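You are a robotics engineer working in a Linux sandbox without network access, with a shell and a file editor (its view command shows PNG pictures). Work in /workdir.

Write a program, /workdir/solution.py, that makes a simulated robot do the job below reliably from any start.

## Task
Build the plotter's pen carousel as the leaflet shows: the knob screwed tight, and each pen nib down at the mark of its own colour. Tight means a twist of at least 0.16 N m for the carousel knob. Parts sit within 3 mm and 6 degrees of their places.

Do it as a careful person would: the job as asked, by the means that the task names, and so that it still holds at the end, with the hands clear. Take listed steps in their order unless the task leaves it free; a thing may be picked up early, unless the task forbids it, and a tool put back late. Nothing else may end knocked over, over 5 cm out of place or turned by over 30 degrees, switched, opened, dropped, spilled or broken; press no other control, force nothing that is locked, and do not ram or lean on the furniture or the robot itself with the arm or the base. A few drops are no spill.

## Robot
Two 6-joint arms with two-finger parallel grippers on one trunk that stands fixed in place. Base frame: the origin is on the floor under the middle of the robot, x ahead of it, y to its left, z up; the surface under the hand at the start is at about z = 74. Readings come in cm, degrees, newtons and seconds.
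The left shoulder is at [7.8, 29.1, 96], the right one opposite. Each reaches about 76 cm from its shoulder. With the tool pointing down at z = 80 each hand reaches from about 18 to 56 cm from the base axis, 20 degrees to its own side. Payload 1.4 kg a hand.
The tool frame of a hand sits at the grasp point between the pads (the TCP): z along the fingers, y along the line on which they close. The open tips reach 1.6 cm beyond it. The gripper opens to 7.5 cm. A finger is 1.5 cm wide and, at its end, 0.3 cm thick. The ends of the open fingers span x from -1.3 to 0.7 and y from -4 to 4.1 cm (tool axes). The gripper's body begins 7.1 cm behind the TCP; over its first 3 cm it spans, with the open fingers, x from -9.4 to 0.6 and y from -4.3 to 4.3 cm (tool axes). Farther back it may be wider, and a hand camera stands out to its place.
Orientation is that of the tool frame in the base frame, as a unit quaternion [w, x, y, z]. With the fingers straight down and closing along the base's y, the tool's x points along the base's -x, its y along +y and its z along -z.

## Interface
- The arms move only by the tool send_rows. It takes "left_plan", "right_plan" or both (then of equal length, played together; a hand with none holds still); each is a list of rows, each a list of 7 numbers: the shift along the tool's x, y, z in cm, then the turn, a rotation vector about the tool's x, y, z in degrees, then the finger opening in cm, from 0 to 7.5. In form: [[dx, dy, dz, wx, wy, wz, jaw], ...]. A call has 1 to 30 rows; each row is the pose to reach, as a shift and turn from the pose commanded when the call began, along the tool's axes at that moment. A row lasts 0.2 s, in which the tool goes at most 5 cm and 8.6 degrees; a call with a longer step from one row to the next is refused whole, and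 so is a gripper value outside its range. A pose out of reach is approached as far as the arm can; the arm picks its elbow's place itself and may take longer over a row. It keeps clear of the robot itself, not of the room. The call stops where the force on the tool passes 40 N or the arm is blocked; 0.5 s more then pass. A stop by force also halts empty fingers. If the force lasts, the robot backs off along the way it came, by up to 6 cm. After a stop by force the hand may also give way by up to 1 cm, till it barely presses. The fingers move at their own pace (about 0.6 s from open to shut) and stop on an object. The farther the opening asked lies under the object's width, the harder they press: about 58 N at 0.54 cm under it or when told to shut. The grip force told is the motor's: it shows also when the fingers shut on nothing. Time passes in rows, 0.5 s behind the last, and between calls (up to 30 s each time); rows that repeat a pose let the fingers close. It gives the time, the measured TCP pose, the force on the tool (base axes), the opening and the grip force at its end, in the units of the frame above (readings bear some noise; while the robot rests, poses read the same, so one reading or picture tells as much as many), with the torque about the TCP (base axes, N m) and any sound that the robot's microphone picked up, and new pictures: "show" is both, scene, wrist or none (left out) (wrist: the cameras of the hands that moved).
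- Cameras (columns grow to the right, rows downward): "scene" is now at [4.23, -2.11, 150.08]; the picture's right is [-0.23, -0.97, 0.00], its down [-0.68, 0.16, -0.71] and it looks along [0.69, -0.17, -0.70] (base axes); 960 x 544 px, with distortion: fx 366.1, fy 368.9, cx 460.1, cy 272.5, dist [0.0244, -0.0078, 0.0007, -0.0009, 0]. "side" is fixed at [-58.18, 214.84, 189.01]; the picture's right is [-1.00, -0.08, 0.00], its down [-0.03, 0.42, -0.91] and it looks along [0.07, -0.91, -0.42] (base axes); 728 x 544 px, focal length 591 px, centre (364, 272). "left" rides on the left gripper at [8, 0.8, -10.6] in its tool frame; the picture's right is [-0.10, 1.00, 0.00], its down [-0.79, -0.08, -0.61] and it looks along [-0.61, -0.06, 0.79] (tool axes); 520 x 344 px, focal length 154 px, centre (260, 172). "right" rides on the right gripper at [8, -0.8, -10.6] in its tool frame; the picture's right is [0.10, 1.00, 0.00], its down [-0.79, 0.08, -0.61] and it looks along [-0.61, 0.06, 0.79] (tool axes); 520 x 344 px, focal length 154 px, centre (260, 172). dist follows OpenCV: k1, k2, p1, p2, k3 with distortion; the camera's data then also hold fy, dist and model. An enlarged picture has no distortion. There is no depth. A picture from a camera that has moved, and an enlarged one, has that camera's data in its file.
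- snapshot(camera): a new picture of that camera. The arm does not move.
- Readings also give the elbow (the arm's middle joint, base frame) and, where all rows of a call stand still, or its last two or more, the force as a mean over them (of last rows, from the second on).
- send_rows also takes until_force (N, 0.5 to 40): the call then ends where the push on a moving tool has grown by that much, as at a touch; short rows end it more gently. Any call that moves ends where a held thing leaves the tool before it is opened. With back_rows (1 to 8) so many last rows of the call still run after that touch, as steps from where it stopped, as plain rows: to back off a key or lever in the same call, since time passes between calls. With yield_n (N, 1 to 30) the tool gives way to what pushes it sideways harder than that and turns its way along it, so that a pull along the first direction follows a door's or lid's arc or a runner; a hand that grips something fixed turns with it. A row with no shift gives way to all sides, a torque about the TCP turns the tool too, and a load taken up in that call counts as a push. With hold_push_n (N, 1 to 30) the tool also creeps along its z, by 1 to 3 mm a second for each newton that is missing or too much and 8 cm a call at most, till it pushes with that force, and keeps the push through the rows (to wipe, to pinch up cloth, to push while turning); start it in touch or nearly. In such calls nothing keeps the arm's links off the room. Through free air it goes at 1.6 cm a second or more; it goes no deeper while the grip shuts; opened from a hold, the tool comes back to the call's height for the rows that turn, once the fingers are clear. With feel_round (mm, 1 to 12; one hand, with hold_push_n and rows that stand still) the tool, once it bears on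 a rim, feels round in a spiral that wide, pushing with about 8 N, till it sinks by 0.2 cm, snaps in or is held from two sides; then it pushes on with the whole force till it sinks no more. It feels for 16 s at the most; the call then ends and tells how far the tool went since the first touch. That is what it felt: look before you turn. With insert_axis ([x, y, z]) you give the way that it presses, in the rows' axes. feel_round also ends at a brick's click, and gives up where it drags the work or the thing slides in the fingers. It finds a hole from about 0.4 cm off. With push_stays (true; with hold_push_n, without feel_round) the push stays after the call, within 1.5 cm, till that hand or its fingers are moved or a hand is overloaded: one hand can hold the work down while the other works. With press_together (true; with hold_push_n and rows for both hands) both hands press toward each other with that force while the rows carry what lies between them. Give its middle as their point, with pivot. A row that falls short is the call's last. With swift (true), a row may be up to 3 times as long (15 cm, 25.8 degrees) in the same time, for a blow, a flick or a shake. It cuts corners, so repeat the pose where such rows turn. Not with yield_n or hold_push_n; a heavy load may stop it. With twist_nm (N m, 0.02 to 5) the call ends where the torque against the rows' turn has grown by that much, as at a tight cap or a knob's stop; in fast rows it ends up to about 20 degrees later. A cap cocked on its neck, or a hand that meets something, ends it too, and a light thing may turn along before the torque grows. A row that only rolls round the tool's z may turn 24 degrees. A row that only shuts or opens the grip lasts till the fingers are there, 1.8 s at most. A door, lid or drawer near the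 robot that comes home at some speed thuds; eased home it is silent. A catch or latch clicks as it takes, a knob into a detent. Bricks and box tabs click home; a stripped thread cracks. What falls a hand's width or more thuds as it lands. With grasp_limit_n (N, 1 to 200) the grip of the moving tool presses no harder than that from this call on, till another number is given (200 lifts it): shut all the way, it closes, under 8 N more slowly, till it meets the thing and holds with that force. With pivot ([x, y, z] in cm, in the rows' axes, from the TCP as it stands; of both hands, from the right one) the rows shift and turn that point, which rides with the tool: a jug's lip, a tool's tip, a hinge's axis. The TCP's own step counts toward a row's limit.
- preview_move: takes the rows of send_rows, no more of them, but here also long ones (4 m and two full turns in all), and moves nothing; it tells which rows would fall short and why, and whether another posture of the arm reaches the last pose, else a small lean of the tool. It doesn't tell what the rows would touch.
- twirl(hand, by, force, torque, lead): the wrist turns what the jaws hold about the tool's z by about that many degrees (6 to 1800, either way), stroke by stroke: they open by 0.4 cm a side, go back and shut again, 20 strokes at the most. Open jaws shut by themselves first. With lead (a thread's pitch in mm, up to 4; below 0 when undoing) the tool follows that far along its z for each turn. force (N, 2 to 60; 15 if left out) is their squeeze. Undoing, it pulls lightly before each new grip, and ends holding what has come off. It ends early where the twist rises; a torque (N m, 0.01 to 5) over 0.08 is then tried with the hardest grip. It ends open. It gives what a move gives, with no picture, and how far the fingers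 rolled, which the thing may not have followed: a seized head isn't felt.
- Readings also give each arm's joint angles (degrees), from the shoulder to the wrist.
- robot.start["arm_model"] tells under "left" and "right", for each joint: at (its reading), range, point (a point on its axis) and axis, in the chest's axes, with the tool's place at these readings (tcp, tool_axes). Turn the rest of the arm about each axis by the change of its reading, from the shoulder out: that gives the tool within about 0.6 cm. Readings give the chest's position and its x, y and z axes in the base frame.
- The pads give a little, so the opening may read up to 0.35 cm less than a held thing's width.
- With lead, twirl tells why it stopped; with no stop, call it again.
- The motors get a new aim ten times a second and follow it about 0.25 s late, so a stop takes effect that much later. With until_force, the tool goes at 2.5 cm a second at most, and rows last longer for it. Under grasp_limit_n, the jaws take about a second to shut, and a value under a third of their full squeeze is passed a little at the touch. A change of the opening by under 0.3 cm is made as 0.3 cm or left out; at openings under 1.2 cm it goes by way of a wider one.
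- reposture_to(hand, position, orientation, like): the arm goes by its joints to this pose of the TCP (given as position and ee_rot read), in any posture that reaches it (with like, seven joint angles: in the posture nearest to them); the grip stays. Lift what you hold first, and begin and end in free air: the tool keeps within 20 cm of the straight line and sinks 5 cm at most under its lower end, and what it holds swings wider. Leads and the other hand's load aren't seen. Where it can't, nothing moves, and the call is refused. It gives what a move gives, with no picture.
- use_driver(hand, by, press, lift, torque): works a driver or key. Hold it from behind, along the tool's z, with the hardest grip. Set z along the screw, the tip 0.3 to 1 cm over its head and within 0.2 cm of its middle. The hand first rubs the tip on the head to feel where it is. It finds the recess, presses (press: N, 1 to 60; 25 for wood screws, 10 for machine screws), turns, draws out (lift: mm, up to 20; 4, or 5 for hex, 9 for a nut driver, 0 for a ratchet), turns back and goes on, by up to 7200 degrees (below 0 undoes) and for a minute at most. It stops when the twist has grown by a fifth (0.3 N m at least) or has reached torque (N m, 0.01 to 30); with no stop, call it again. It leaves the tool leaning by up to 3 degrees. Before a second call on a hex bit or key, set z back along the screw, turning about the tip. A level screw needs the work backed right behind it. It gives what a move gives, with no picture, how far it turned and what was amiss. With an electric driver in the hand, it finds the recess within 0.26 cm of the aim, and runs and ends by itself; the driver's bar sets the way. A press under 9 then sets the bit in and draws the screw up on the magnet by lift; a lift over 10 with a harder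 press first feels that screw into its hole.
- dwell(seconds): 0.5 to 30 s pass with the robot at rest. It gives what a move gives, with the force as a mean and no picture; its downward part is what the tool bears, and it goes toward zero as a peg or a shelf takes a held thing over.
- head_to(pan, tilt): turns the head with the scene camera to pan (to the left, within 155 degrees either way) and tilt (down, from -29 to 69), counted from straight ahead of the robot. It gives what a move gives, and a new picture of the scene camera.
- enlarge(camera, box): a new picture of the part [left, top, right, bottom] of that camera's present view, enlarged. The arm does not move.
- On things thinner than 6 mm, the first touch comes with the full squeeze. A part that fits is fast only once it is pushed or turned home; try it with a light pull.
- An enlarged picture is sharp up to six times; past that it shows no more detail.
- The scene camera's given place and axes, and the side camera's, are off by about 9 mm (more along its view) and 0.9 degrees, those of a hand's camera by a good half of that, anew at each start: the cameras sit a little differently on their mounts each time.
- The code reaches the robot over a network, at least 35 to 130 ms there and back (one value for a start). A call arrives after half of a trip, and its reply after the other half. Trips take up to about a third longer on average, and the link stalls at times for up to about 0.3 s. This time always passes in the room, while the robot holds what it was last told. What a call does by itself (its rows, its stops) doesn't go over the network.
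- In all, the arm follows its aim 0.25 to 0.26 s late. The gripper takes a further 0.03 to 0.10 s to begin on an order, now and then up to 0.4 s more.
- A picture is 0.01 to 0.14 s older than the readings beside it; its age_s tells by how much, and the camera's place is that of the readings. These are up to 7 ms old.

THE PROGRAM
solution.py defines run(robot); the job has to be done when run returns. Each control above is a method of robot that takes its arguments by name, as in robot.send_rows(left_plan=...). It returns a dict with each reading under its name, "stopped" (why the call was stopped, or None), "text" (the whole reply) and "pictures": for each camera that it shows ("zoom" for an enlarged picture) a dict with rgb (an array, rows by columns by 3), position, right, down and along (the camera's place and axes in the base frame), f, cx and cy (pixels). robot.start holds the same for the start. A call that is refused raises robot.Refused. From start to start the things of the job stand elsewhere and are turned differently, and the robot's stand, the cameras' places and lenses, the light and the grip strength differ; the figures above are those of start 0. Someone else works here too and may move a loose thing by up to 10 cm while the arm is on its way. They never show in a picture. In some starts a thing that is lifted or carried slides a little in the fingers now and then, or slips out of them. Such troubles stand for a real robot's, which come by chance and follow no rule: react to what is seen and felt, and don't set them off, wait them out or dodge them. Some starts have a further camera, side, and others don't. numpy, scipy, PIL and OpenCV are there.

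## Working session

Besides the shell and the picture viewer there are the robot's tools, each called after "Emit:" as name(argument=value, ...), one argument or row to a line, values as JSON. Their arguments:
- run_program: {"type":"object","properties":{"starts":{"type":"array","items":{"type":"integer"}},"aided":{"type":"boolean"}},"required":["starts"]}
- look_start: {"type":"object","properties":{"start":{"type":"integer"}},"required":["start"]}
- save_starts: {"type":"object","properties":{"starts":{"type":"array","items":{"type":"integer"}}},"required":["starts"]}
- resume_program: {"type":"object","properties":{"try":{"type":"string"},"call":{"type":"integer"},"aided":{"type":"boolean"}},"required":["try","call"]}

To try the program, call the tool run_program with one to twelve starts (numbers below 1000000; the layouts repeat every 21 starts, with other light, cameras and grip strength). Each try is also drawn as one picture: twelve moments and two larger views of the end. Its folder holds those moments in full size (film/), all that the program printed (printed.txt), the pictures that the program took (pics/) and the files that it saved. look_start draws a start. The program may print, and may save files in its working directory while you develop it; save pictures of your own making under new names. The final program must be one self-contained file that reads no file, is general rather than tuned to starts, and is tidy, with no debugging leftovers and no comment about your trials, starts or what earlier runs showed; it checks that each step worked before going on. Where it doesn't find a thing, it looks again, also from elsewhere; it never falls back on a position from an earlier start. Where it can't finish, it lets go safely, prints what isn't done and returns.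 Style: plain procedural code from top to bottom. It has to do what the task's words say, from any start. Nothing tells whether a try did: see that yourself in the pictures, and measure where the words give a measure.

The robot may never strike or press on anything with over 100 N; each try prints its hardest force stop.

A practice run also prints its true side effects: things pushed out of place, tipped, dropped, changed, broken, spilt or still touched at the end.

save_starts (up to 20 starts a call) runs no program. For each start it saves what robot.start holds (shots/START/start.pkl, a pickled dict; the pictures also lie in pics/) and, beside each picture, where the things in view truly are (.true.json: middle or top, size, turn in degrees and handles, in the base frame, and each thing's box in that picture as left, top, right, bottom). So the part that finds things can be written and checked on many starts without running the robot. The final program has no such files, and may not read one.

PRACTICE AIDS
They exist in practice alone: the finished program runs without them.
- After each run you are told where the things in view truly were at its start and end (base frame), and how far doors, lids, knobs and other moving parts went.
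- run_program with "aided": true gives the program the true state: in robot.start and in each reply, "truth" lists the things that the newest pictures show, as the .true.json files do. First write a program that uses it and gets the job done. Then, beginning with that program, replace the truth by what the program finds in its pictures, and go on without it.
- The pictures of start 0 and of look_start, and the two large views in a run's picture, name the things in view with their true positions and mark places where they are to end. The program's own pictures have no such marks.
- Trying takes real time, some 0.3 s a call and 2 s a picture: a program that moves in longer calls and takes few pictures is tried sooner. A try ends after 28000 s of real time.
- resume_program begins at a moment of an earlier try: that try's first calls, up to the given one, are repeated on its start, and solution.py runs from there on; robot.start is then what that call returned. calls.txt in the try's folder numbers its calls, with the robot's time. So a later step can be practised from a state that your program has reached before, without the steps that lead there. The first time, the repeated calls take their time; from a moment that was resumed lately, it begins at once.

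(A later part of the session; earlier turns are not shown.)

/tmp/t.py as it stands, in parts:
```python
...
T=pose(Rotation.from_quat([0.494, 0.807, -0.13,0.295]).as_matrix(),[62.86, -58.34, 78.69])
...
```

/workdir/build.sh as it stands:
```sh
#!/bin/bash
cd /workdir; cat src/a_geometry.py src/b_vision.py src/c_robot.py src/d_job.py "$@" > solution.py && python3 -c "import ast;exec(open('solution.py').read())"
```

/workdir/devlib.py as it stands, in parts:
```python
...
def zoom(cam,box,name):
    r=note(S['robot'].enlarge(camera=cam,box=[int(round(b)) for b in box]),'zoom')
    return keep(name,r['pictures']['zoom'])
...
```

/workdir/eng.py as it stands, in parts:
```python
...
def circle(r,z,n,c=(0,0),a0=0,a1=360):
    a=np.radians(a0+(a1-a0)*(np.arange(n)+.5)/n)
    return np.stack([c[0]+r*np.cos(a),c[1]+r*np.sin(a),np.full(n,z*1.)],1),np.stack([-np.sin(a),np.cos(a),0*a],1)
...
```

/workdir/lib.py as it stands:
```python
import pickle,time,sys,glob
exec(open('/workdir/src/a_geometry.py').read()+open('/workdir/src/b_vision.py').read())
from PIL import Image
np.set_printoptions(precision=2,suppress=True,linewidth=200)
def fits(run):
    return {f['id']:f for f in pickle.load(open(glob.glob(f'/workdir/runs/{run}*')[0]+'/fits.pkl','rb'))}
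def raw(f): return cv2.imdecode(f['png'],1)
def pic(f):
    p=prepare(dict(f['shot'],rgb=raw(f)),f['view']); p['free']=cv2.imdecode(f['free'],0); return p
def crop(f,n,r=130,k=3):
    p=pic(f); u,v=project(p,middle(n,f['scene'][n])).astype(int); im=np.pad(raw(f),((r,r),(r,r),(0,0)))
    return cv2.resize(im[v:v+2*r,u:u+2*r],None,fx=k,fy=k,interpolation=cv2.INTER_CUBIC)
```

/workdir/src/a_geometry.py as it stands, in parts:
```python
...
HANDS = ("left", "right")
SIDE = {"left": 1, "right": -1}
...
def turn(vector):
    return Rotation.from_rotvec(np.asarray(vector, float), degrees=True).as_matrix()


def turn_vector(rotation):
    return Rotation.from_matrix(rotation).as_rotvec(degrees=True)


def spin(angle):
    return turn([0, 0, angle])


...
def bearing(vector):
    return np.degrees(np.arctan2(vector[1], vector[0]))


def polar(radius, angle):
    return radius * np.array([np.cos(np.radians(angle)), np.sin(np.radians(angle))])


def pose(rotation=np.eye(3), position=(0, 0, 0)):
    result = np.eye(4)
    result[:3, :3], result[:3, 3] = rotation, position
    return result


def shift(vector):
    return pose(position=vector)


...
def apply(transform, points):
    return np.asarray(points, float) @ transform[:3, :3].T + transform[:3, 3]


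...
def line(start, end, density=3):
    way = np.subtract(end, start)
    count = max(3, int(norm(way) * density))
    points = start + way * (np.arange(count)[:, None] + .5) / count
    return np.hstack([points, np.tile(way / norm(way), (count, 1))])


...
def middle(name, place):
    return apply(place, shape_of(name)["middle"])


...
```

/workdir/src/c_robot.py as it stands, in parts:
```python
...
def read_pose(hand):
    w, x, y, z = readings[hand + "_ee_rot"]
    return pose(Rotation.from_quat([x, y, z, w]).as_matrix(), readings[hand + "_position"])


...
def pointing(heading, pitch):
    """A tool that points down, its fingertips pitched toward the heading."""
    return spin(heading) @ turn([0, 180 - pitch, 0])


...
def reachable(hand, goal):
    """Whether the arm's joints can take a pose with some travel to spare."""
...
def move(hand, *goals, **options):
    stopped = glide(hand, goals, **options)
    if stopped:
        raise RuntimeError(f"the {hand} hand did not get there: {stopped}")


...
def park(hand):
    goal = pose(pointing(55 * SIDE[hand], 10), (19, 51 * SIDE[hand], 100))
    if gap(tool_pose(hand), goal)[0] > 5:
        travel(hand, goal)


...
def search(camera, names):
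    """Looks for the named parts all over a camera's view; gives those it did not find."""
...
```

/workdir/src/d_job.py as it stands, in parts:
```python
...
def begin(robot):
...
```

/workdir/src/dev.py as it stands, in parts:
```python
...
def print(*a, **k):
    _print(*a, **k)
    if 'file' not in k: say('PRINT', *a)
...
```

```bash
cd /workdir && cat > armerr.py <<'E'
from lib import *
import json,re,kin
from scipy.optimize import least_squares
def data(run):
    d=glob.glob(f'runs/{run}')[0]; F=pickle.load(open(d+'/fits.pkl','rb'))
    J=[json.load(open(p)) for p in sorted(glob.glob(d+'/pics/*zoom.json'))]
    tr={}
    for l in open(d+'/log.txt'):
        m=re.match(r'  L(\d+) (\w+) .*true \[(.*)\] y(\S+) t(\d+)',l)
        if m: tr[int(m[1])]=(np.array(eval(m[3])),float(m[4]),int(m[5]))
    out=[]; k=0; mounts={}
    for f in F:
        n=f['names'][0]; s=f['shot']
        for kk in range(k,len(J)):
            j=J[kk]
            if abs(j['f']-s['f'])<.2 and abs(j['cx']-s['cx'])<.2 and abs(j['cy']-s['cy'])<.2: k=kk; break
        else: continue
        raw=pose(Rotation.from_matrix(np.stack([j['right'],j['down'],j['along']],1)).as_matrix(),j['position'])
        h=min(HANDS,key=lambda h:norm(f['tools'][h][:3,3]-f['view'][:3,3]))
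        if n=='fingers' or f['id'] not in tr or f['score']<.55: continue
        c,yaw,t=tr[f['id']]
        if t>0 or n in f['held']: continue
        mount=inv(f['tools'][h])@f['view']
        out.append(dict(id=f['id'],n=n,h=h,raw=raw,mount=mount,rel=inv(f['view'])@f['scene'][n],c=c,yaw=yaw))
    return out
def nominal(h):
    sg=SIDE[h]
    A=np.stack([[-.1*sg,1,0],[-.79,-.08*sg,-.61],[-.61,-.06*sg,.79]],1); return pose(Rotation.from_matrix(A).as_matrix(),(8,.8*sg,-10.6))
def fk(h,q):
    R=spin(q[0]); p=np.array([6,30*SIDE[h],96.])+R@[2,0,0]
    R=R@turn([0,q[1],0]); p=p+R@[0,0,26.4]
    R=R@turn([0,q[2]-13.76,0]); p=p+R@[0,0,25.22]
    R=R@turn([0,q[3]+13.76,0]); p=p+R@[0,0,7.4]
    R=R@turn([q[4],0,0])@spin(q[5]); return pose(R,p+R@[4.4,0,16.63])
if __name__=='__main__':
  for run in sys.argv[1:]:
    D=data(run); st=json.load(open(glob.glob(f'runs/{run}')[0]+'/pics/000_left.json'))
    for h in HANDS:
        E=[d for d in D if d['h']==h]
        if len(E)<8: continue
        for d in E:
            d['read']=d['raw']@inv(nominal(h)); d['q']=kin.ik(h,d['read'][:3,3],d['read'][:3,:3])[0]
        def res(x,model):
            r=[]
            for d in E:
                q=d['q']
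                if model=='none': T=d['read']
                elif model=='tool': T=shift(x[:3])@d['read']@pose(turn(x[3:6]))
                elif model=='joint': T=fk(h,q+x[:6])
                elif model=='joint+tool': T=shift(x[6:9])@fk(h,q+x[:6])@pose(turn(x[9:12]),x[12:15])
                P=T@d['mount']@d['rel']; m=middle(d['n'],P)
                e=np.zeros(6); e[:3]=m-d['c']
                e[3:5]=np.degrees(P[:2,2])*(.25 if d['n'] in('base','disc') else .1)
                if d['n']=='base': e[5]=((bearing(P[:3,0])-d['yaw']+22.5)%45-22.5)*.25
                r.append(e)
            return np.array(r)
        s=f'{run} {h} n={len(E)} '
        for model in ('none','tool','joint','joint+tool'):
            x=least_squares(lambda x:np.hstack([res(x,model).ravel(),x*.05]),np.zeros(15)).x; r=res(x,model)
            s+=f"\n   {model:10} pos rms {np.sqrt((r[:,:3]**2).sum(1).mean()):.2f} max {norm(r[:,:3],axis=1).max():.2f} ang rms {4*np.sqrt((r[:,3:]**2).sum(1).mean()):.1f} x {x[:6 if model!='joint+tool' else 15].round(1)}"
        print(s)
E
python3 armerr.py 012_start8 012_start12 012_start16 012_start7 012_start2
```

```text
012_start8 left n=43 
   none       pos rms 0.57 max 1.06 ang rms 2.3 x [0. 0. 0. 0. 0. 0.]
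   tool       pos rms 0.20 max 0.35 ang rms 0.7 x [-0.3 -0.4 -0.  -0.9 -1.4  2. ]
   joint      pos rms 0.24 max 0.45 ang rms 0.5 x [-1.1 -1.1  2.3 -2.7 -1.   0.8]
   joint+tool pos rms 0.15 max 0.35 ang rms 0.5 x [-0.4  0.5 -0.5 -1.7 -0.7  0.7 -0.8  0.1  0.2 -0.2  0.1  0.7  0.3  0.   0.2]
012_start8 right n=96 
   none       pos rms 0.47 max 0.61 ang rms 0.8 x [0. 0. 0. 0. 0. 0.]
   tool       pos rms 0.21 max 0.56 ang rms 0.5 x [ 0.  -0.2 -0.3  0.6  0.6 -0.4]
   joint      pos rms 0.18 max 0.51 ang rms 0.4 x [ 0.1  0.4  0.1  0.1  0.7 -0.3]
   joint+tool pos rms 0.12 max 0.26 ang rms 0.4 x [ 0.1  0.2  0.   0.3  0.5 -0.1  0.2  0.1 -0.3  0.2 -0.  -0.1  0.1 -0.  -0.2]
012_start12 left n=50 
   none       pos rms 0.58 max 0.89 ang rms 4.0 x [0. 0. 0. 0. 0. 0.]
   tool       pos rms 0.32 max 0.59 ang rms 0.9 x [-0.2 -0.5 -0.  -2.2 -2.1  3.4]
   joint      pos rms 0.33 max 0.92 ang rms 0.5 x [-1.8 -1.   2.  -2.7 -3.   1.7]
   joint+tool pos rms 0.20 max 0.42 ang rms 0.4 x [-0.8  0.5 -0.2 -1.9 -2.3  1.3 -0.7 -0.2 -0.1 -0.4 -0.3  1.3  0.2  0.1 -0.3]
012_start12 right n=91 
   none       pos rms 0.49 max 0.76 ang rms 2.0 x [0. 0. 0. 0. 0. 0.]
   tool       pos rms 0.27 max 0.86 ang rms 0.7 x [-0.3  0.1 -0.1 -0.6 -1.9  1.3]
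   joint      pos rms 0.32 max 0.95 ang rms 0.5 x [-0.2 -1.3  2.4 -2.6 -0.9  1.1]
   joint+tool pos rms 0.12 max 0.26 ang rms 0.4 x [-0.6  0.   0.1 -1.7 -1.3  0.4 -0.7 -0.2 -0.2  0.5 -0.3  0.4  0.2  0.1 -0.2]
012_start16 left n=53 
   none       pos rms 1.59 max 4.77 ang rms 2.4 x [0. 0. 0. 0. 0. 0.]
   tool       pos rms 0.92 max 3.77 ang rms 0.8 x [-0.1  1.  -0.6  0.3  2.1 -1.2]
   joint      pos rms 0.94 max 3.88 ang rms 0.7 x [ 0.9  0.9 -0.7  2.1  0.1 -0.2]
   joint+tool pos rms 0.88 max 3.31 ang rms 0.7 x [ 0.1  2.5 -3.1  1.6 -1.2 -0.5 -0.9  0.7 -0.7  1.4  1.  -0.6 -0.2  0.3 -0.7]
012_start16 right n=79 
   none       pos rms 0.27 max 0.55 ang rms 1.6 x [0. 0. 0. 0. 0. 0.]
   tool       pos rms 0.19 max 0.61 ang rms 0.5 x [-0.1  0.1 -0.1  0.2 -1.1 -1.7]
   joint      pos rms 0.22 max 0.76 ang rms 0.4 x [ 0.2 -0.6  1.3 -1.6  0.  -1.4]
   joint+tool pos rms 0.12 max 0.27 ang rms 0.3 x [ 0.   0.1  0.2 -1.2  0.3 -0.8 -0.3  0.1 -0.2 -0.2 -0.2 -0.8  0.2  0.  -0.2]
012_start7 left n=35 
   none       pos rms 0.68 max 0.87 ang rms 2.0 x [0. 0. 0. 0. 0. 0.]
   tool       pos rms 0.27 max 0.70 ang rms 0.5 x [-0.4 -0.4  0.  -0.6 -1.7 -1.4]
   joint      pos rms 0.27 max 0.68 ang rms 0.4 x [-1.1 -0.9  1.8 -2.  -1.5 -2.1]
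   joint+tool pos rms 0.14 max 0.30 ang rms 0.3 x [-0.4  0.   0.  -2.2 -0.9 -0.7 -0.7  0.1 -0.1 -0.6  0.5 -0.7  0.3 -0.  -0.1]
012_start7 right n=64 
   none       pos rms 1.10 max 3.45 ang rms 5.3 x [0. 0. 0. 0. 0. 0.]
   tool       pos rms 0.69 max 2.97 ang rms 1.2 x [-0.3  0.6  0.1 -0.5 -4.5 -5.2]
   joint      pos rms 0.82 max 3.67 ang rms 1.2 x [ 0.1 -2.   3.2 -4.2 -2.1 -4.9]
   joint+tool pos rms 0.53 max 3.93 ang rms 0.6 x [-0.5 -0.6  0.8 -2.8 -1.4 -2.8 -1.1  0.4 -0.3  0.  -1.6 -2.7 -0.2 -0.1 -0.3]
012_start2 left n=57 
   none       pos rms 0.52 max 0.82 ang rms 2.3 x [0. 0. 0. 0. 0. 0.]
   tool       pos rms 0.23 max 0.45 ang rms 0.9 x [-0.   0.1 -0.2 -2.1  0.7 -0.1]
   joint      pos rms 0.21 max 0.41 ang rms 0.5 x [-0.8  0.2  0.1  0.1 -2.6 -0.8]
   joint+tool pos rms 0.16 max 0.38 ang rms 0.5 x [-0.8  0.4  0.7 -1.  -2.3 -0.4  0.2 -0.   0.  -0.4  0.5 -0.4  0.1 -0.1 -0.4]
012_start2 right n=86 
   none       pos rms 0.33 max 0.54 ang rms 1.6 x [0. 0. 0. 0. 0. 0.]
   tool       pos rms 0.18 max 0.51 ang rms 0.4 x [-0.2 -0.1 -0.2  0.3 -0.3  1.9]
   joint      pos rms 0.17 max 0.41 ang rms 0.4 x [-0.1 -0.6  1.2 -1.   0.2  1.8]
   joint+tool pos rms 0.14 max 0.42 ang rms 0.4 x [-0.2 -0.3  0.5 -0.5 -0.1  0.9  0.  -0.1 -0.2  0.4 -0.2  0.9  0.2  0.1 -0.2]
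```

```bash
cd /workdir && cat > src/x3.py <<'E'

def run(robot):
    import pickle
    begin(robot)
    park("left")
    hand = "right"
    move(hand, pose(pointing(0, 20), (42, -30, 92)))
    rng = np.random.default_rng(1); out = []
    origin = read_pose(hand)
    while len(out) < 900:
        r, az, z = rng.uniform(14, 50), rng.uniform(-60, 60), rng.uniform(76, 102)
        pitch, off = rng.uniform(-58, 62), rng.uniform(-70, 70)
        goal = pose(pointing(az + off, pitch), (*(np.array([6, -30]) + polar(r, az)), z))
        if not reachable(hand, goal): continue
        st = inv(origin) @ goal
        rep = robot.preview_move(right_plan=[[*st[:3, 3].tolist(), *turn_vector(st[:3, :3]).tolist(), 3.0]])
        out.append((goal, (r, az, z, pitch, off), rep['text']))
    pickle.dump(out, open('reach.pkl', 'wb'))
    print(out[0][2])
E
./build.sh src/x3.py
```

```text
(no output)
```

Emit:
run_program(
  starts=[10],
  aided=true,
)

```text
start 10: the program ran to its end; ended at 100 s after 902 calls; force stops 0; side effects: none; picture: runs/013_start10/film.png
truly, at the start (base frame, cm): carousel base middle [51.9, -7.4, 77.6], turned -92.0 degrees; spacer tube middle [62.6, -47.8, 75.9], turned -81.0 degrees; guide disc middle [60.2, 24.2, 75.7], turned -47.0 degrees; black carousel pen middle [45.8, 15.6, 79.2], turned -95.0 degrees; red carousel pen middle [47.3, -34.7, 79.2], turned -92.0 degrees; orange carousel pen middle [47.0, -43.5, 79.2], turned -92.0 degrees; yellow carousel pen middle [46.5, 24.3, 79.2], turned -95.0 degrees; green carousel pen middle [45.4, 11.2, 79.2], turned -95.0 degrees; blue carousel pen middle [47.4, -30.3, 79.2], turned -92.0 degrees; purple carousel pen middle [46.2, 20.0, 79.2], turned -95.0 degrees;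 pink carousel pen middle [47.1, -39.1, 79.2], turned -92.0 degrees; carousel knob middle [58.4, -39.9, 76.0], turned -44.0 degrees; carousel disc board middle [52.4, 17.2, 76.6], turned -95.0 degrees; carousel knob board middle [53.6, -37.1, 76.6], turned -92.0 degrees; small yellow t-shirt middle [34.7, 50.8, 77.5], its own corners (two of the hem, then the upper outer ends) [[26.9, 50.1, 74.5], [34.1, 51.1, 74.5], [39.8, 40.7, 74.5], [29.3, 58.3, 74.5]], the middle of its top edge [43.2, 48.4, 74.9], 21% lying open; shirt tote middle [45.2, 49.5, 77.0], turned -90.0 degrees
truly, at the end (base frame, cm): carousel base middle [51.9, -7.4, 77.6], turned -92.0 degrees; spacer tube middle [62.6, -47.8, 75.9], turned -81.0 degrees; guide disc middle [60.2, 24.2, 75.7], turned -47.0 degrees; black carousel pen middle [45.8, 15.6, 79.2], turned -95.0 degrees; red carousel pen middle [47.3, -34.7, 79.2], turned -92.0 degrees; orange carousel pen middle [47.0, -43.5, 79.2], turned -92.0 degrees; yellow carousel pen middle [46.5, 24.3, 79.2], turned -95.0 degrees; green carousel pen middle [45.4, 11.2, 79.2], turned -95.0 degrees; blue carousel pen middle [47.4, -30.3, 79.2], turned -92.0 degrees; purple carousel pen middle [46.2, 20.0, 79.2], turned -95.0 degrees; pink carousel pen middle [47.1, -39.1, 79.2], turned -92.0 degrees; carousel knob middle [58.4, -39.9, 76.0], turned -44.0 degrees; carousel knob board middle [53.6, -37.1, 76.6], turned -92.0 degrees; small yellow t-shirt middle [34.7, 50.8, 77.5], its own corners (two of the hem, then the upper outer ends) [[26.9, 50.1, 74.5], [34.1, 51.1, 74.5], [39.8, 40.7, 74.5], [29.3, 58.3, 74.5]], the middle of its top edge [43.2, 48.4, 74.9], 21% lying open; shirt tote middle [45.2, 49.5, 77.0], turned -90.0 degrees; pen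 carousel leaflet middle [80.8, -17.2, 87.3], turned -102.0 degrees
right hand would fall short: row 1 (row 1: the arm would meet the robot's body; short by 11.8 cm and 16.0 degrees; no clear posture reaches the last pose from here)
```

```bash
cd /workdir && cat > reach.py <<'E'
from lib import *
import re,collections,kin
import matplotlib
E
python3 - <<'E'
from lib import *
import re,collections,kin
D=pickle.load(open('runs/013_start10/reach.pkl','rb'))
C=collections.Counter(re.sub(r'[\d.]+','#',t)[:150] for _,_,t in D)
for k,v in C.most_common(): print(v,k)
for g,p,t in D[:400]:
    if 'short' in t and 'body' not in t:
        q,sl=kin.ik('right',g[:3,3],g[:3,:3]); print(np.round(p),q.round(),round(sl,1),t[40:130])
E
```

```text
829 every row is in reach
68 right hand would fall short: row # (row #: the arm would meet the robot's body; short by # cm and # degrees; no clear posture reaches the last pose fr
3 right hand would fall short: row # (row #: the arm would meet the robot's body; short by # cm and # degrees; another posture of the arm reaches the la
```

```bash
cd /workdir && python3 - <<'E'
from lib import *
import re,collections,kin
D=pickle.load(open('runs/013_start10/reach.pkl','rb'))
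rows=[]
for g,p,t in D:
    q,sl=kin.ik('right',g[:3,3],g[:3,:3])
    w=apply(g,(-4.4,0,-16.63)); cam=apply(g,(9.5,-.8,-12))
    R=spin(q[0]); j4=w-R@turn([0,q[1]+q[2]+q[3],0])@[0,0,7.4]
    rows.append([('short' in t),*p,*q,*w,*cam,*j4, float(re.search(r'short by ([\d.]+)',t)[1]) if 'short' in t else 0])
A=np.array(rows); bad=A[:,0]>0
np.set_printoptions(precision=0,suppress=True,linewidth=220)
print('r az z pitch off | q | wrist | cam | j4 | short')
B=A[bad]; print(B[np.argsort(B[:,-1])][:,1:][::2])
im=np.full((600,1500,3),255,np.uint8)
def sc(x,y,x0,xr,yr):
    for a,b,c in zip(x,y,bad): cv2.circle(im,(int(x0+500*(a-xr[0])/(xr[1]-xr[0])),int(600-600*(b-yr[0])/(yr[1]-yr[0]))),3,(255,0,0) if c else (0,150,0),-1)
    cv2.line(im,(x0,0),(x0,600),(0,0,0))
sc(np.hypot(A[:,12]-6,A[:,13]+30),A[:,14],0,(0,50),(70,130))
sc(A[:,7],A[:,8],500,(-90,60),(40,180))
sc(A[:,15],A[:,16],1000,(0,60),(-70,10))
Image.fromarray(im).save('pics/a.png')
E
```

```text
r az z pitch off | q | wrist | cam | j4 | short
[[ 17.  19.  77.  12.  17.  20.  -1. 160.  10.  -3. -16.  22. -24.  95.  13. -32.  87.  21. -25. 102.   0.]
 [ 18. -30.  87.  15. -20. -30. -19. 146.  39.   5.  19.  22. -39. 104.  13. -30.  96.  20. -38. 111.   1.]
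 [ 15.  32.  82. -18.  11.  36.  15. 133.  50.   2.  -7.  26. -15.  97.  16. -26.  97.  28. -14. 104.   1.]
 [ 22. -46.  91.  32.  -3. -45. -32. 147.  33.   2.   3.  18. -42. 107.  11. -35.  96.  15. -39. 113.   1.]
 [ 16. -34.  86. -41. -23. -45.  31. 115.  74.  -8.  10.  27. -51.  96.  19. -40. 101.  30. -54. 102.   1.]
 [ 21.  58.  88. -25.  21.  65.  25. 109.  71.   6. -13.  19.  -1. 101.  17. -16. 103.  21.   2. 107.   1.]
 [ 18. -59.  81.   2.  49. -51.  -1. 146.  33.  -2. -41.  19. -46.  98.   5. -45.  93.  19. -46. 106.   2.]
 [ 19.  45.  85.  11.  58.  48. -10. 144.  39.  -9. -55.  19. -15. 102.  23. -27.  95.  19. -16. 109.   2.]
 [ 23. -50.  76.  20. -52. -46.  11. 150.   7.  17.  53.  21. -46.  94.  23. -35.  84.  20. -45. 101.   2.]
 [ 14. -12.  81.  27.  40. -23. -30. 168.  24. -21. -48.  17. -35.  97.   8. -40.  87.  15. -34. 105.   2.]
 [ 24.  47.  79.   0.  54.  54.  16. 135.  29.  -0. -47.  21.  -8.  96.  25. -22.  91.  21.  -8. 103.   2.]
 [ 19.   6.  94.  36.   6.   4. -44. 146.  42.  -5.  -7.  19. -29. 110.  11. -32.  98.  15. -29. 116.   2.]
 [ 25. -18.  81.  57.  43. -44.   2. 164. -16. -51. -53.  19. -43.  94.  16. -45.  79.  17. -40. 100.   2.]
 [ 15.  49.  83.   6. -37.  44. -13. 151.  36.   3.  32.  19. -18. 100.   6. -21.  94.  18. -18. 107.   2.]
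 [ 14.  19.  80. -39.  57.  47.  32. 131.  52.  18. -23.  23. -12.  90.  20. -25.  96.  26.  -9.  97.   2.]
 [ 18.  45.  84.  32.  61.  30. -17. 154.  36. -31. -74.  20. -22. 100.  24. -31.  89.  19. -22. 108.   2.]
 [ 17.  44.  92.  47.  18.  25. -60. 156.  43. -26. -27.  14. -26. 107.  12. -32.  94.  10. -28. 113.   3.]
 [ 21. -49.  78.  18.  18. -50.   1. 156.   5.  -6. -18.  19. -45.  95.   8. -40.  86.  17. -43. 102.   3.]
 [ 18. -17.  77.  21.  64. -23.   1. 159.  12. -19. -68.  22. -37.  94.  15. -46.  85.  21. -36. 101.   3.]
 [ 19. -43.  79.  -0. -62. -53.   8. 147.  25.  -0.  51.  19. -47.  95.  22. -33.  91.  19. -47. 103.   4.]
 [ 20.  46.  87. -55.  68.  75.  38. 112.  77.  31. -25.  14.  -1.  94.  19. -11. 102.  15.   4.  99.   4.]
 [ 21.  41.  92.  54. -13.  55. -59. 163.  24.  21.  16.  12. -21. 105.   9. -24.  91.   9. -26. 110.   5.]
 [ 16. -30.  79.  30.  55. -46. -12. 166.  16. -28. -68.  16. -40.  95.   7. -45.  84.  15. -39. 102.   5.]
 [ 19. -55.  83.  33. -48. -41. -20. 157.  26.  28.  58.  18. -41. 100.  20. -32.  88.  17. -39. 107.   5.]
 [ 15. -48.  79. -50. -24. -60.  52. 111.  67.  -9.   8.  21. -56.  86.  16. -45.  94.  24. -61.  91.   5.]
 [ 16.  -3.  92.  51. -20.  24. -65. 158.  46.  35.  34.  13. -27. 106.   8. -26.  92.   9. -29. 112.   6.]
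 [ 18.  50.  80.  30.  22.  43. -21. 168.   6. -14. -26.  16. -20.  97.  14. -30.  86.  14. -23. 103.   6.]
 [ 21.  51.  80.  38. -60.  70.  -1. 155.  18.  38.  76.  13. -12.  96.   4. -12.  84.  12. -13. 103.   6.]
 [ 14. -27.  82.  23.  19. -31. -36. 165.  29.  -9. -21.  16. -36.  99.   5. -35.  90.  14. -35. 106.   6.]
 [ 16.   6.  80.  50.  57. -33.  -4. 164.  27. -50. -99.  17. -37.  94.  15. -42.  80.  18. -38. 101.   6.]
 [ 17.  43.  98.  47.  -4.  47. -61. 143.  51.   6.   6.  11. -24. 113.   7. -29. 100.   8. -28. 118.   7.]
 [ 15. -59.  86. -35.   1. -59.  27. 119.  69.   0.  -0.  21. -54.  97.  13. -43. 101.  23. -58. 103.   7.]
 [ 20.  56.  78.  33. -58.  71.  -0. 160.  10.  31.  70.  12. -14.  94.   2. -14.  83.  11. -15. 102.   8.]
 [ 19.  48.  81.  53. -48.  81. -11. 166.  14.  52.  76.   8. -16.  95.   4. -17.  81.   8. -17. 102.   9.]
 [ 17.  56.  90.  35.   4.  53. -51. 156.  41.  -4.  -5.  12. -21. 106.   9. -29.  94.  10. -25. 112.   9.]
 [ 32.  54.  80.  56. -26.  67.  16. 159. -44.  31.  24.  15.  -9.  93.  12. -12.  79.  13. -14.  98.  12.]]
```

View /workdir/pics/a.png

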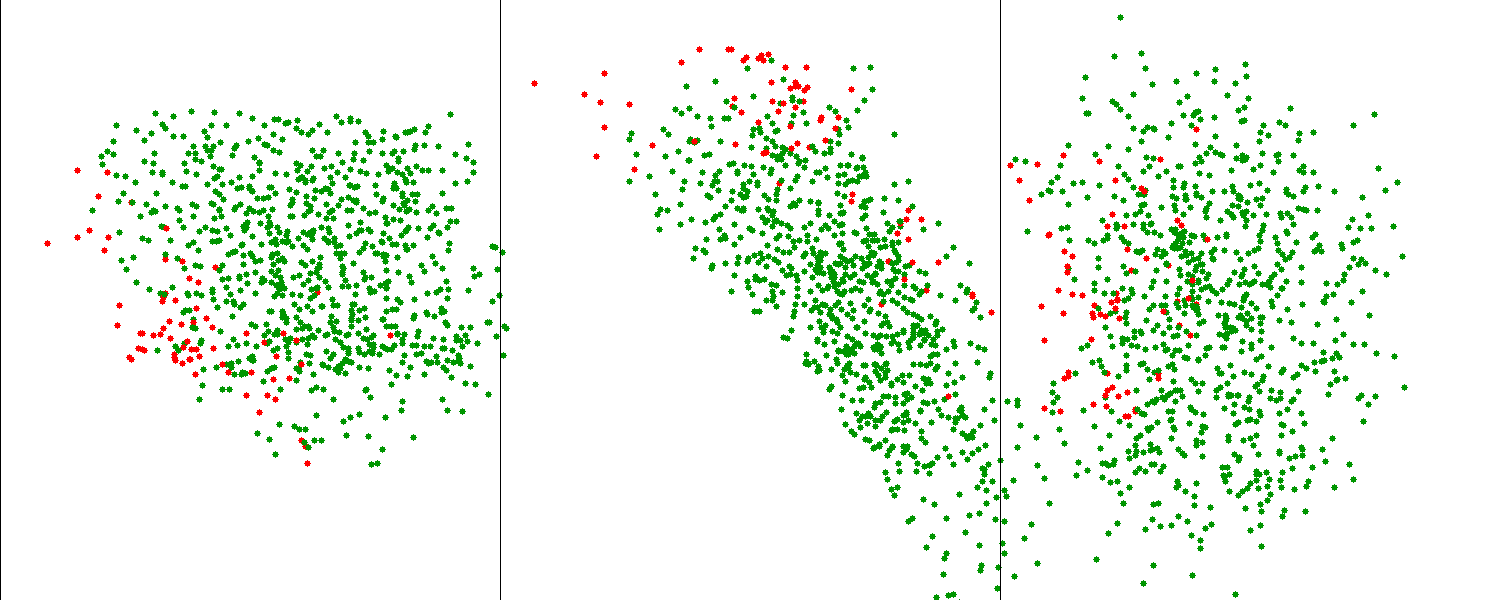

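```bash
cd /workdir && python3 - <<'E'
from lib import *
import re,collections,kin
D=pickle.load(open('runs/013_start10/reach.pkl','rb'))
bad=np.array(['short' in t for _,_,t in D])
P=np.array([p for _,p,_ in D])
def rad(pt): 
    X=np.array([apply(g,pt) for g,_,_ in D]); return np.hypot(X[:,0]-6,X[:,1]+30),X
rw,W=rad((-4.4,0,-16.63)); rc,Cm=rad((9.5,-.8,-12)); rt,T=rad((0,0,0))
for a in (0,17,19,21):
  for b in (0,14,16,18,20):
    for c in (0,16,18,20):
        ok=(rw>a)&(rc>b)&(Cm[:,0]>c)
        if (ok&bad).sum()<=3: print(a,b,c,'bad kept',(ok&bad).sum(),'good kept',(ok&~bad).sum())
ok=(rw>19)&(Cm[:,0]>18)
for i in np.where(bad&((rc>15)|(rw>19)))[0]: print(P[i].round(),round(rw[i]),round(rc[i]),W[i].round(),Cm[i].round(),D[i][2][75:100])
E
```

```text
0 20 0 bad kept 3 good kept 568
0 20 16 bad kept 3 good kept 531
0 20 18 bad kept 3 good kept 507
0 20 20 bad kept 2 good kept 485
17 20 0 bad kept 3 good kept 568
17 20 16 bad kept 3 good kept 531
17 20 18 bad kept 3 good kept 507
17 20 20 bad kept 2 good kept 485
19 20 0 bad kept 3 good kept 567
19 20 16 bad kept 3 good kept 530
19 20 18 bad kept 3 good kept 506
19 20 20 bad kept 2 good kept 484
21 20 0 bad kept 3 good kept 566
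21 20 16 bad kept 3 good kept 529
21 20 18 bad kept 3 good kept 505
21 20 20 bad kept 2 good kept 483
[ 32.  54.  80.  56. -26.] 23 19 [15. -9. 93.] [ 12. -12.  79.] ody; short by 11.8 cm and
[ 24. -25.  79.  31.  21.] 19 12 [ 22. -40.  95.] [ 13. -40.  84.] ody; short by 3.7 cm and 
[ 25. -18.  81.  57.  43.] 18 18 [ 19. -43.  94.] [ 16. -45.  79.] ody; short by 2.1 cm and 
[ 15.  32.  82. -18.  11.] 25 11 [ 26. -15.  97.] [ 16. -26.  97.] ody; short by 0.9 cm and 
[ 21. -49.  78.  18.  18.] 20 10 [ 19. -45.  95.] [  8. -40.  86.] ody; short by 2.7 cm and 
[ 14.  19.  80. -39.  57.] 25 15 [ 23. -12.  90.] [ 20. -25.  96.] ody; short by 2.5 cm and 
[17. 28. 78.  3. 17.] 20 8 [ 23. -20.  94.] [ 14. -30.  89.] ody; short by 0.7 cm and 
[18. 56. 87. -1. 40.] 22 13 [ 15. -11. 103.] [ 18. -24.  99.] ody; short by 5.1 cm and 
[ 17. -53.  77. -45. -34.] 31 18 [ 17. -59.  85.] [ 15. -45.  92.] ody; short by 6.1 cm and 
[ 16. -36.  78.  -3.  62.] 19 15 [ 24. -37.  94.] [ 11. -44.  90.] ody; short by 0.5 cm and 
[20. 46. 84. 32. 48.] 17 15 [ 20. -21. 101.] [ 21. -30.  89.] ody; short by 1.9 cm and 
[ 19. -43.  79.  -0. -62.] 21 16 [ 19. -47.  95.] [ 22. -33.  91.] ody; short by 3.9 cm and 
[ 15.  57.  77. -52.  -6.] 31 18 [24. -5. 84.] [ 17. -15.  92.] ody; short by 6.9 cm and 
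[ 15.  55.  77. -33. -44.] 26 14 [ 27. -15.  89.] [ 14. -19.  92.] ody; short by 2.7 cm and 
[16.  6. 80. 50. 57.] 13 15 [ 17. -37.  94.] [ 15. -42.  80.] ody; short by 6.5 cm and 
[ 22.  46.  77. -16.  43.] 29 19 [21. -5. 92.] [ 22. -20.  92.] ody; short by 2.2 cm and 
[ 15. -59.  86. -35.   1.] 28 14 [ 21. -54.  97.] [ 13. -43. 101.] ody; short by 7.0 cm and 
[ 24.  23.  83.  46. -52.] 19 18 [ 20. -17.  98.] [ 14. -14.  85.] ody; short by 2.4 cm and 
[ 20.  56.  78.  33. -58.] 17 16 [ 12. -14.  94.] [  2. -14.  83.] ody; short by 8.0 cm and 
[ 15. -49.  85. -47. -67.] 25 15 [  9. -55.  93.] [ 14. -43. 100.] ody; short by 6.6 cm and 
[18. 45. 84. 32. 61.] 16 18 [ 20. -22. 100.] [ 24. -31.  89.] ody; short by 2.5 cm and 
[ 18. -17.  77.  21.  64.] 18 18 [ 22. -37.  94.] [ 15. -46.  85.] ody; short by 3.2 cm and 
[ 18. -59.  81.   2.  49.] 21 15 [ 19. -46.  98.] [  5. -45.  93.] ody; short by 1.5 cm and 
[ 17. -37.  81.  -0. -24.] 21 9 [ 22. -44.  97.] [ 14. -32.  93.] ody; short by 2.5 cm and 
[ 21.  58.  88. -25.  21.] 32 18 [ 19.  -1. 101.] [ 17. -16. 103.] ody; short by 1.4 cm and 
[ 20.  46.  87. -55.  68.] 30 23 [14. -1. 94.] [ 19. -11. 102.] ody; short by 4.3 cm and 
[ 15.  25.  84. -55.  58.] 28 19 [22. -8. 90.] [ 21. -19.  99.] ody; short by 1.4 cm and 
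[ 16.  57.  77. -25.  21.] 27 13 [17. -6. 90.] [ 15. -20.  92.] ody; short by 8.7 cm and 
[ 15. -48.  79. -50. -24.] 30 18 [ 21. -56.  86.] [ 16. -45.  94.] ody; short by 5.4 cm and 
[ 15. -27.  88. -53. -50.] 28 17 [ 23. -52.  94.] [ 19. -40. 103.] ody; short by 0.9 cm and 
[ 29.  55.  85. -34.  46.] 39 29 [20.  6. 96.] [ 24.  -7. 101.] ody; short by 1.7 cm and 
[24. 47. 79.  0. 54.] 26 21 [21. -8. 96.] [ 25. -22.  91.] ody; short by 1.8 cm and 
[ 20.  58.  84.  51. -64.] 18 18 [  6. -12.  98.] [  1. -12.  84.] ody; short by 5.5 cm and 
[ 23. -50.  76.  20. -52.] 22 17 [ 21. -46.  94.] [ 23. -35.  84.] ody; short by 1.7 cm and 
[15. 23. 76. -1. 22.] 20 8 [ 23. -21.  93.] [ 14. -31.  88.] ody; short by 1.3 cm and 
[ 22.  43.  87.  59. -61.] 20 19 [ 11. -11.  99.] [  8. -11.  85.] ody; short by 2.8 cm and 
[ 16. -34.  86. -41. -23.] 30 16 [ 27. -51.  96.] [ 19. -40. 101.] ody; short by 1.3 cm and 
[ 21.  51.  80.  38. -60.] 19 18 [ 13. -12.  96.] [  4. -12.  84.] ody; short by 6.3 cm and 
[ 15. -59.  81. -35. -29.] 27 14 [ 14. -56.  92.] [ 13. -42.  96.] ody; short by 8.8 cm and 
[19. 45. 85. 11. 58.] 20 17 [ 19. -15. 102.] [ 23. -27.  95.] ody; short by 1.5 cm and 
[ 18. -51.  83.  51. -62.] 16 17 [ 21. -35.  97.] [ 23. -30.  83.] ody; short by 4.6 cm and 
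[15. -7. 78. 34. 62.] 13 16 [ 17. -36.  94.] [ 13. -44.  83.] ody; short by 6.4 cm and 
```

```bash
cd /workdir && python3 - <<'E'
from lib import *
import re,itertools
D=pickle.load(open('runs/013_start10/reach.pkl','rb'))
bad=np.array(['short' in t for _,_,t in D])
def rad(pt): 
    X=np.array([apply(g,pt) for g,_,_ in D]); return np.hypot(X[:,0]-6,X[:,1]+30),np.hypot(X[:,0],X[:,1])
rw,tw=rad((-4.4,0,-16.63)); rc,tc=rad((9.5,0,-12)); rt,tt=rad((0,0,0))
res=[]
for a,b,c,d,e in itertools.product((0,18,19,20,21),(0,13,14,15,16,17),(0,20,22,24,25),(0,22,23,24),(0,18,20,22)):
    ok=(rw>a)&(rc>b)&(rt>c)&(tw>d)&(tc>e)
    res.append(((ok&bad).sum(),-(ok&~bad).sum(),a,b,c,d,e))
for r in sorted(res)[:8]: print(r)
ok=(rw>20)&(rc>15)&(rt>24)&(tw>24)&(tc>20); print((ok&bad).sum(),(ok&~bad).sum())
E
grep -hE "L[0-9]+ (red|black|yellow|orange|blue|green|pink|purple|tube|disc|knob) 0.[4-9]. g[139] " runs/012_start*/log.txt | python3 -c "
import sys,re,numpy as np
for l in sys.stdin:
    m=re.search(r'moved \[(.*?)\] \[(.*?)\]',l); a=np.array(m[1].split(),float); b=np.array(m[2].split(),float)
    if np.linalg.norm(b[:2])>3.5 or np.linalg.norm(a)>.6: print(re.sub(' +',' ',l.strip())[:150])
" | head -30; grep -hE "L[0-9]+ (disc|base)|lean|misfit disc" runs/012_start16/log.txt | sed -n '18,50p' | cut -c1-60
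```

```text
(np.int64(0), np.int64(-607), 19, 0, 24, 22, 0)
(np.int64(0), np.int64(-604), 19, 0, 24, 23, 0)
(np.int64(0), np.int64(-601), 19, 13, 24, 22, 0)
(np.int64(0), np.int64(-601), 19, 14, 24, 22, 0)
(np.int64(0), np.int64(-601), 20, 0, 24, 22, 0)
(np.int64(0), np.int64(-599), 19, 0, 24, 24, 0)
(np.int64(0), np.int64(-599), 21, 0, 24, 22, 0)
(np.int64(0), np.int64(-598), 19, 0, 24, 22, 18)
0 573
L350 pink 0.67 g1 at [31.37 -8.62 78.92] moved [-0.07 -0.08 0.21] [ 2.6 -3. -0. ] tilt 2.6 true [29.9, -8.6, 78.8] y-40.0 t0
L74 knob 0.57 g9 at [ 32.81 -30.02 77.58] moved [-0.03 -0. -0.01] [ 0. 3.6 -2.2] tilt 3.5 true [31.9, -30.8, 77.5] y142.0 t3
L240 pink 0.67 g1 at [29.68 -7.74 79. ] moved [-0.14 -0.13 0.28] [ 2.6 -3.1 -0. ] tilt 1.9 true [31.5, -6.2, 78.8] y-32.0 t0
  L55 base 0.79 g1 at [34.93 -6.16 77.63] moved [ 0.01 -0.12
  L57 base 0.78 g1 at [34.93 -6.03 77.62] moved [ 0.01  0.01
  L59 base 0.79 g1 at [34.93 -6.03 77.63] moved [0.02 0.01 0
  L61 base 0.78 g1 at [34.81 -5.9  77.59] moved [-0.11  0.13
  L63 base 0.81 g1 at [34.99 -6.09 77.7 ] moved [ 0.07 -0.06
   -> left heading -19 outward -7 lean 42 room 1.5
  L65 disc 0.72 g5 at [66.88 25.04 75.53] moved [ 1.55  2.3 
   -> left heading -25 outward -7 lean 46 room 1.4
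  L66 disc 0.72 g5 at [65.37 22.87 75.57] moved [0.03 0.13 0
  L67 disc 0.72 g1 at [65.31 22.86 75.57] moved [-0.02  0.12
  L68 disc 0.70 g3 at [65.1  22.81 77.07] moved [ 0.   -0.01
   -> grip point [-0.04 -0.01  0.91] lean 46.5 side 0.1
  L69 base 0.70 g5 at [33.86 -7.95 77.79] moved [-1.06 -1.91
  L70 disc 0.73 g3 at [36.31 -4.03 83.59] moved [-0. -0. -0.
  L71 base 0.71 g1 at [34.9  -6.07 77.65] moved [-0.02 -0.04
  L72 disc 0.74 g1 at [34.82 -5.97 81.15] moved [ 0.  0. -0.
    misfit disc [0.12 2.05 0.16]
  L73 base 0.70 g1 at [35.07 -6.   77.63] moved [0.15 0.03 0
  L74 disc 0.75 g1 at [34.88 -6.14 81.15] moved [-0. -0.  0.
    misfit disc [0.11 2.05 0.02]
  L75 base 0.71 g1 at [34.93 -6.04 77.65] moved [ 0.01 -0.01
  L76 disc 0.74 g1 at [34.91 -6.08 81.14] moved [-0. -0. -0.
    misfit disc [0.04 2.04 0.09]
  L77 base 0.68 g1 at [34.9  -6.01 77.62] moved [-0.01  0.03
  L78 disc 0.75 g1 at [34.94 -6.05 80.04] moved [-0. -0.  0.
    misfit disc [0.03 0.94 0.08]
  L79 base 0.66 g1 at [34.9  -6.07 77.56] moved [-0.02 -0.03
  L80 disc 0.73 g1 at [34.95 -6.04 79.07] moved [-0.  0.  0.
    misfit disc [ 0.03 -0.03  0.27]
  L81 base 0.69 g1 at [34.91 -6.01 77.75] moved [-0.    0.03
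  L82 disc 0.71 g1 at [34.95 -6.04 79.06] moved [ 0.   -0.01
    misfit disc [ 0.03 -0.04  0.09]
   -> right heading 34 outward -14 lean 50 room 3.0
```

```bash
cd /workdir && ls && wc -l src/*.py && cat build.sh
```

```text
armerr.py
ba.py
build.sh
camcorr.pkl
devlib.py
eng.py
feas.py
fitbase.py
fitparts.py
kin.py
lg
lib.py
mm.py
old
pics
reach.py
runs
shots
solution.py
src
st.py
start0
t_fing.py
t_head.py
t_like.py
tab.py
  268 src/a_geometry.py
  278 src/b_vision.py
  389 src/c_robot.py
  418 src/d_job.py
   78 src/dev.py
   14 src/x1.py
   29 src/x2.py
   19 src/x3.py
 1493 total
#!/bin/bash
cd /workdir; cat src/a_geometry.py src/b_vision.py src/c_robot.py src/d_job.py "$@" > solution.py && python3 -c "import ast;exec(open('solution.py').read())"
```

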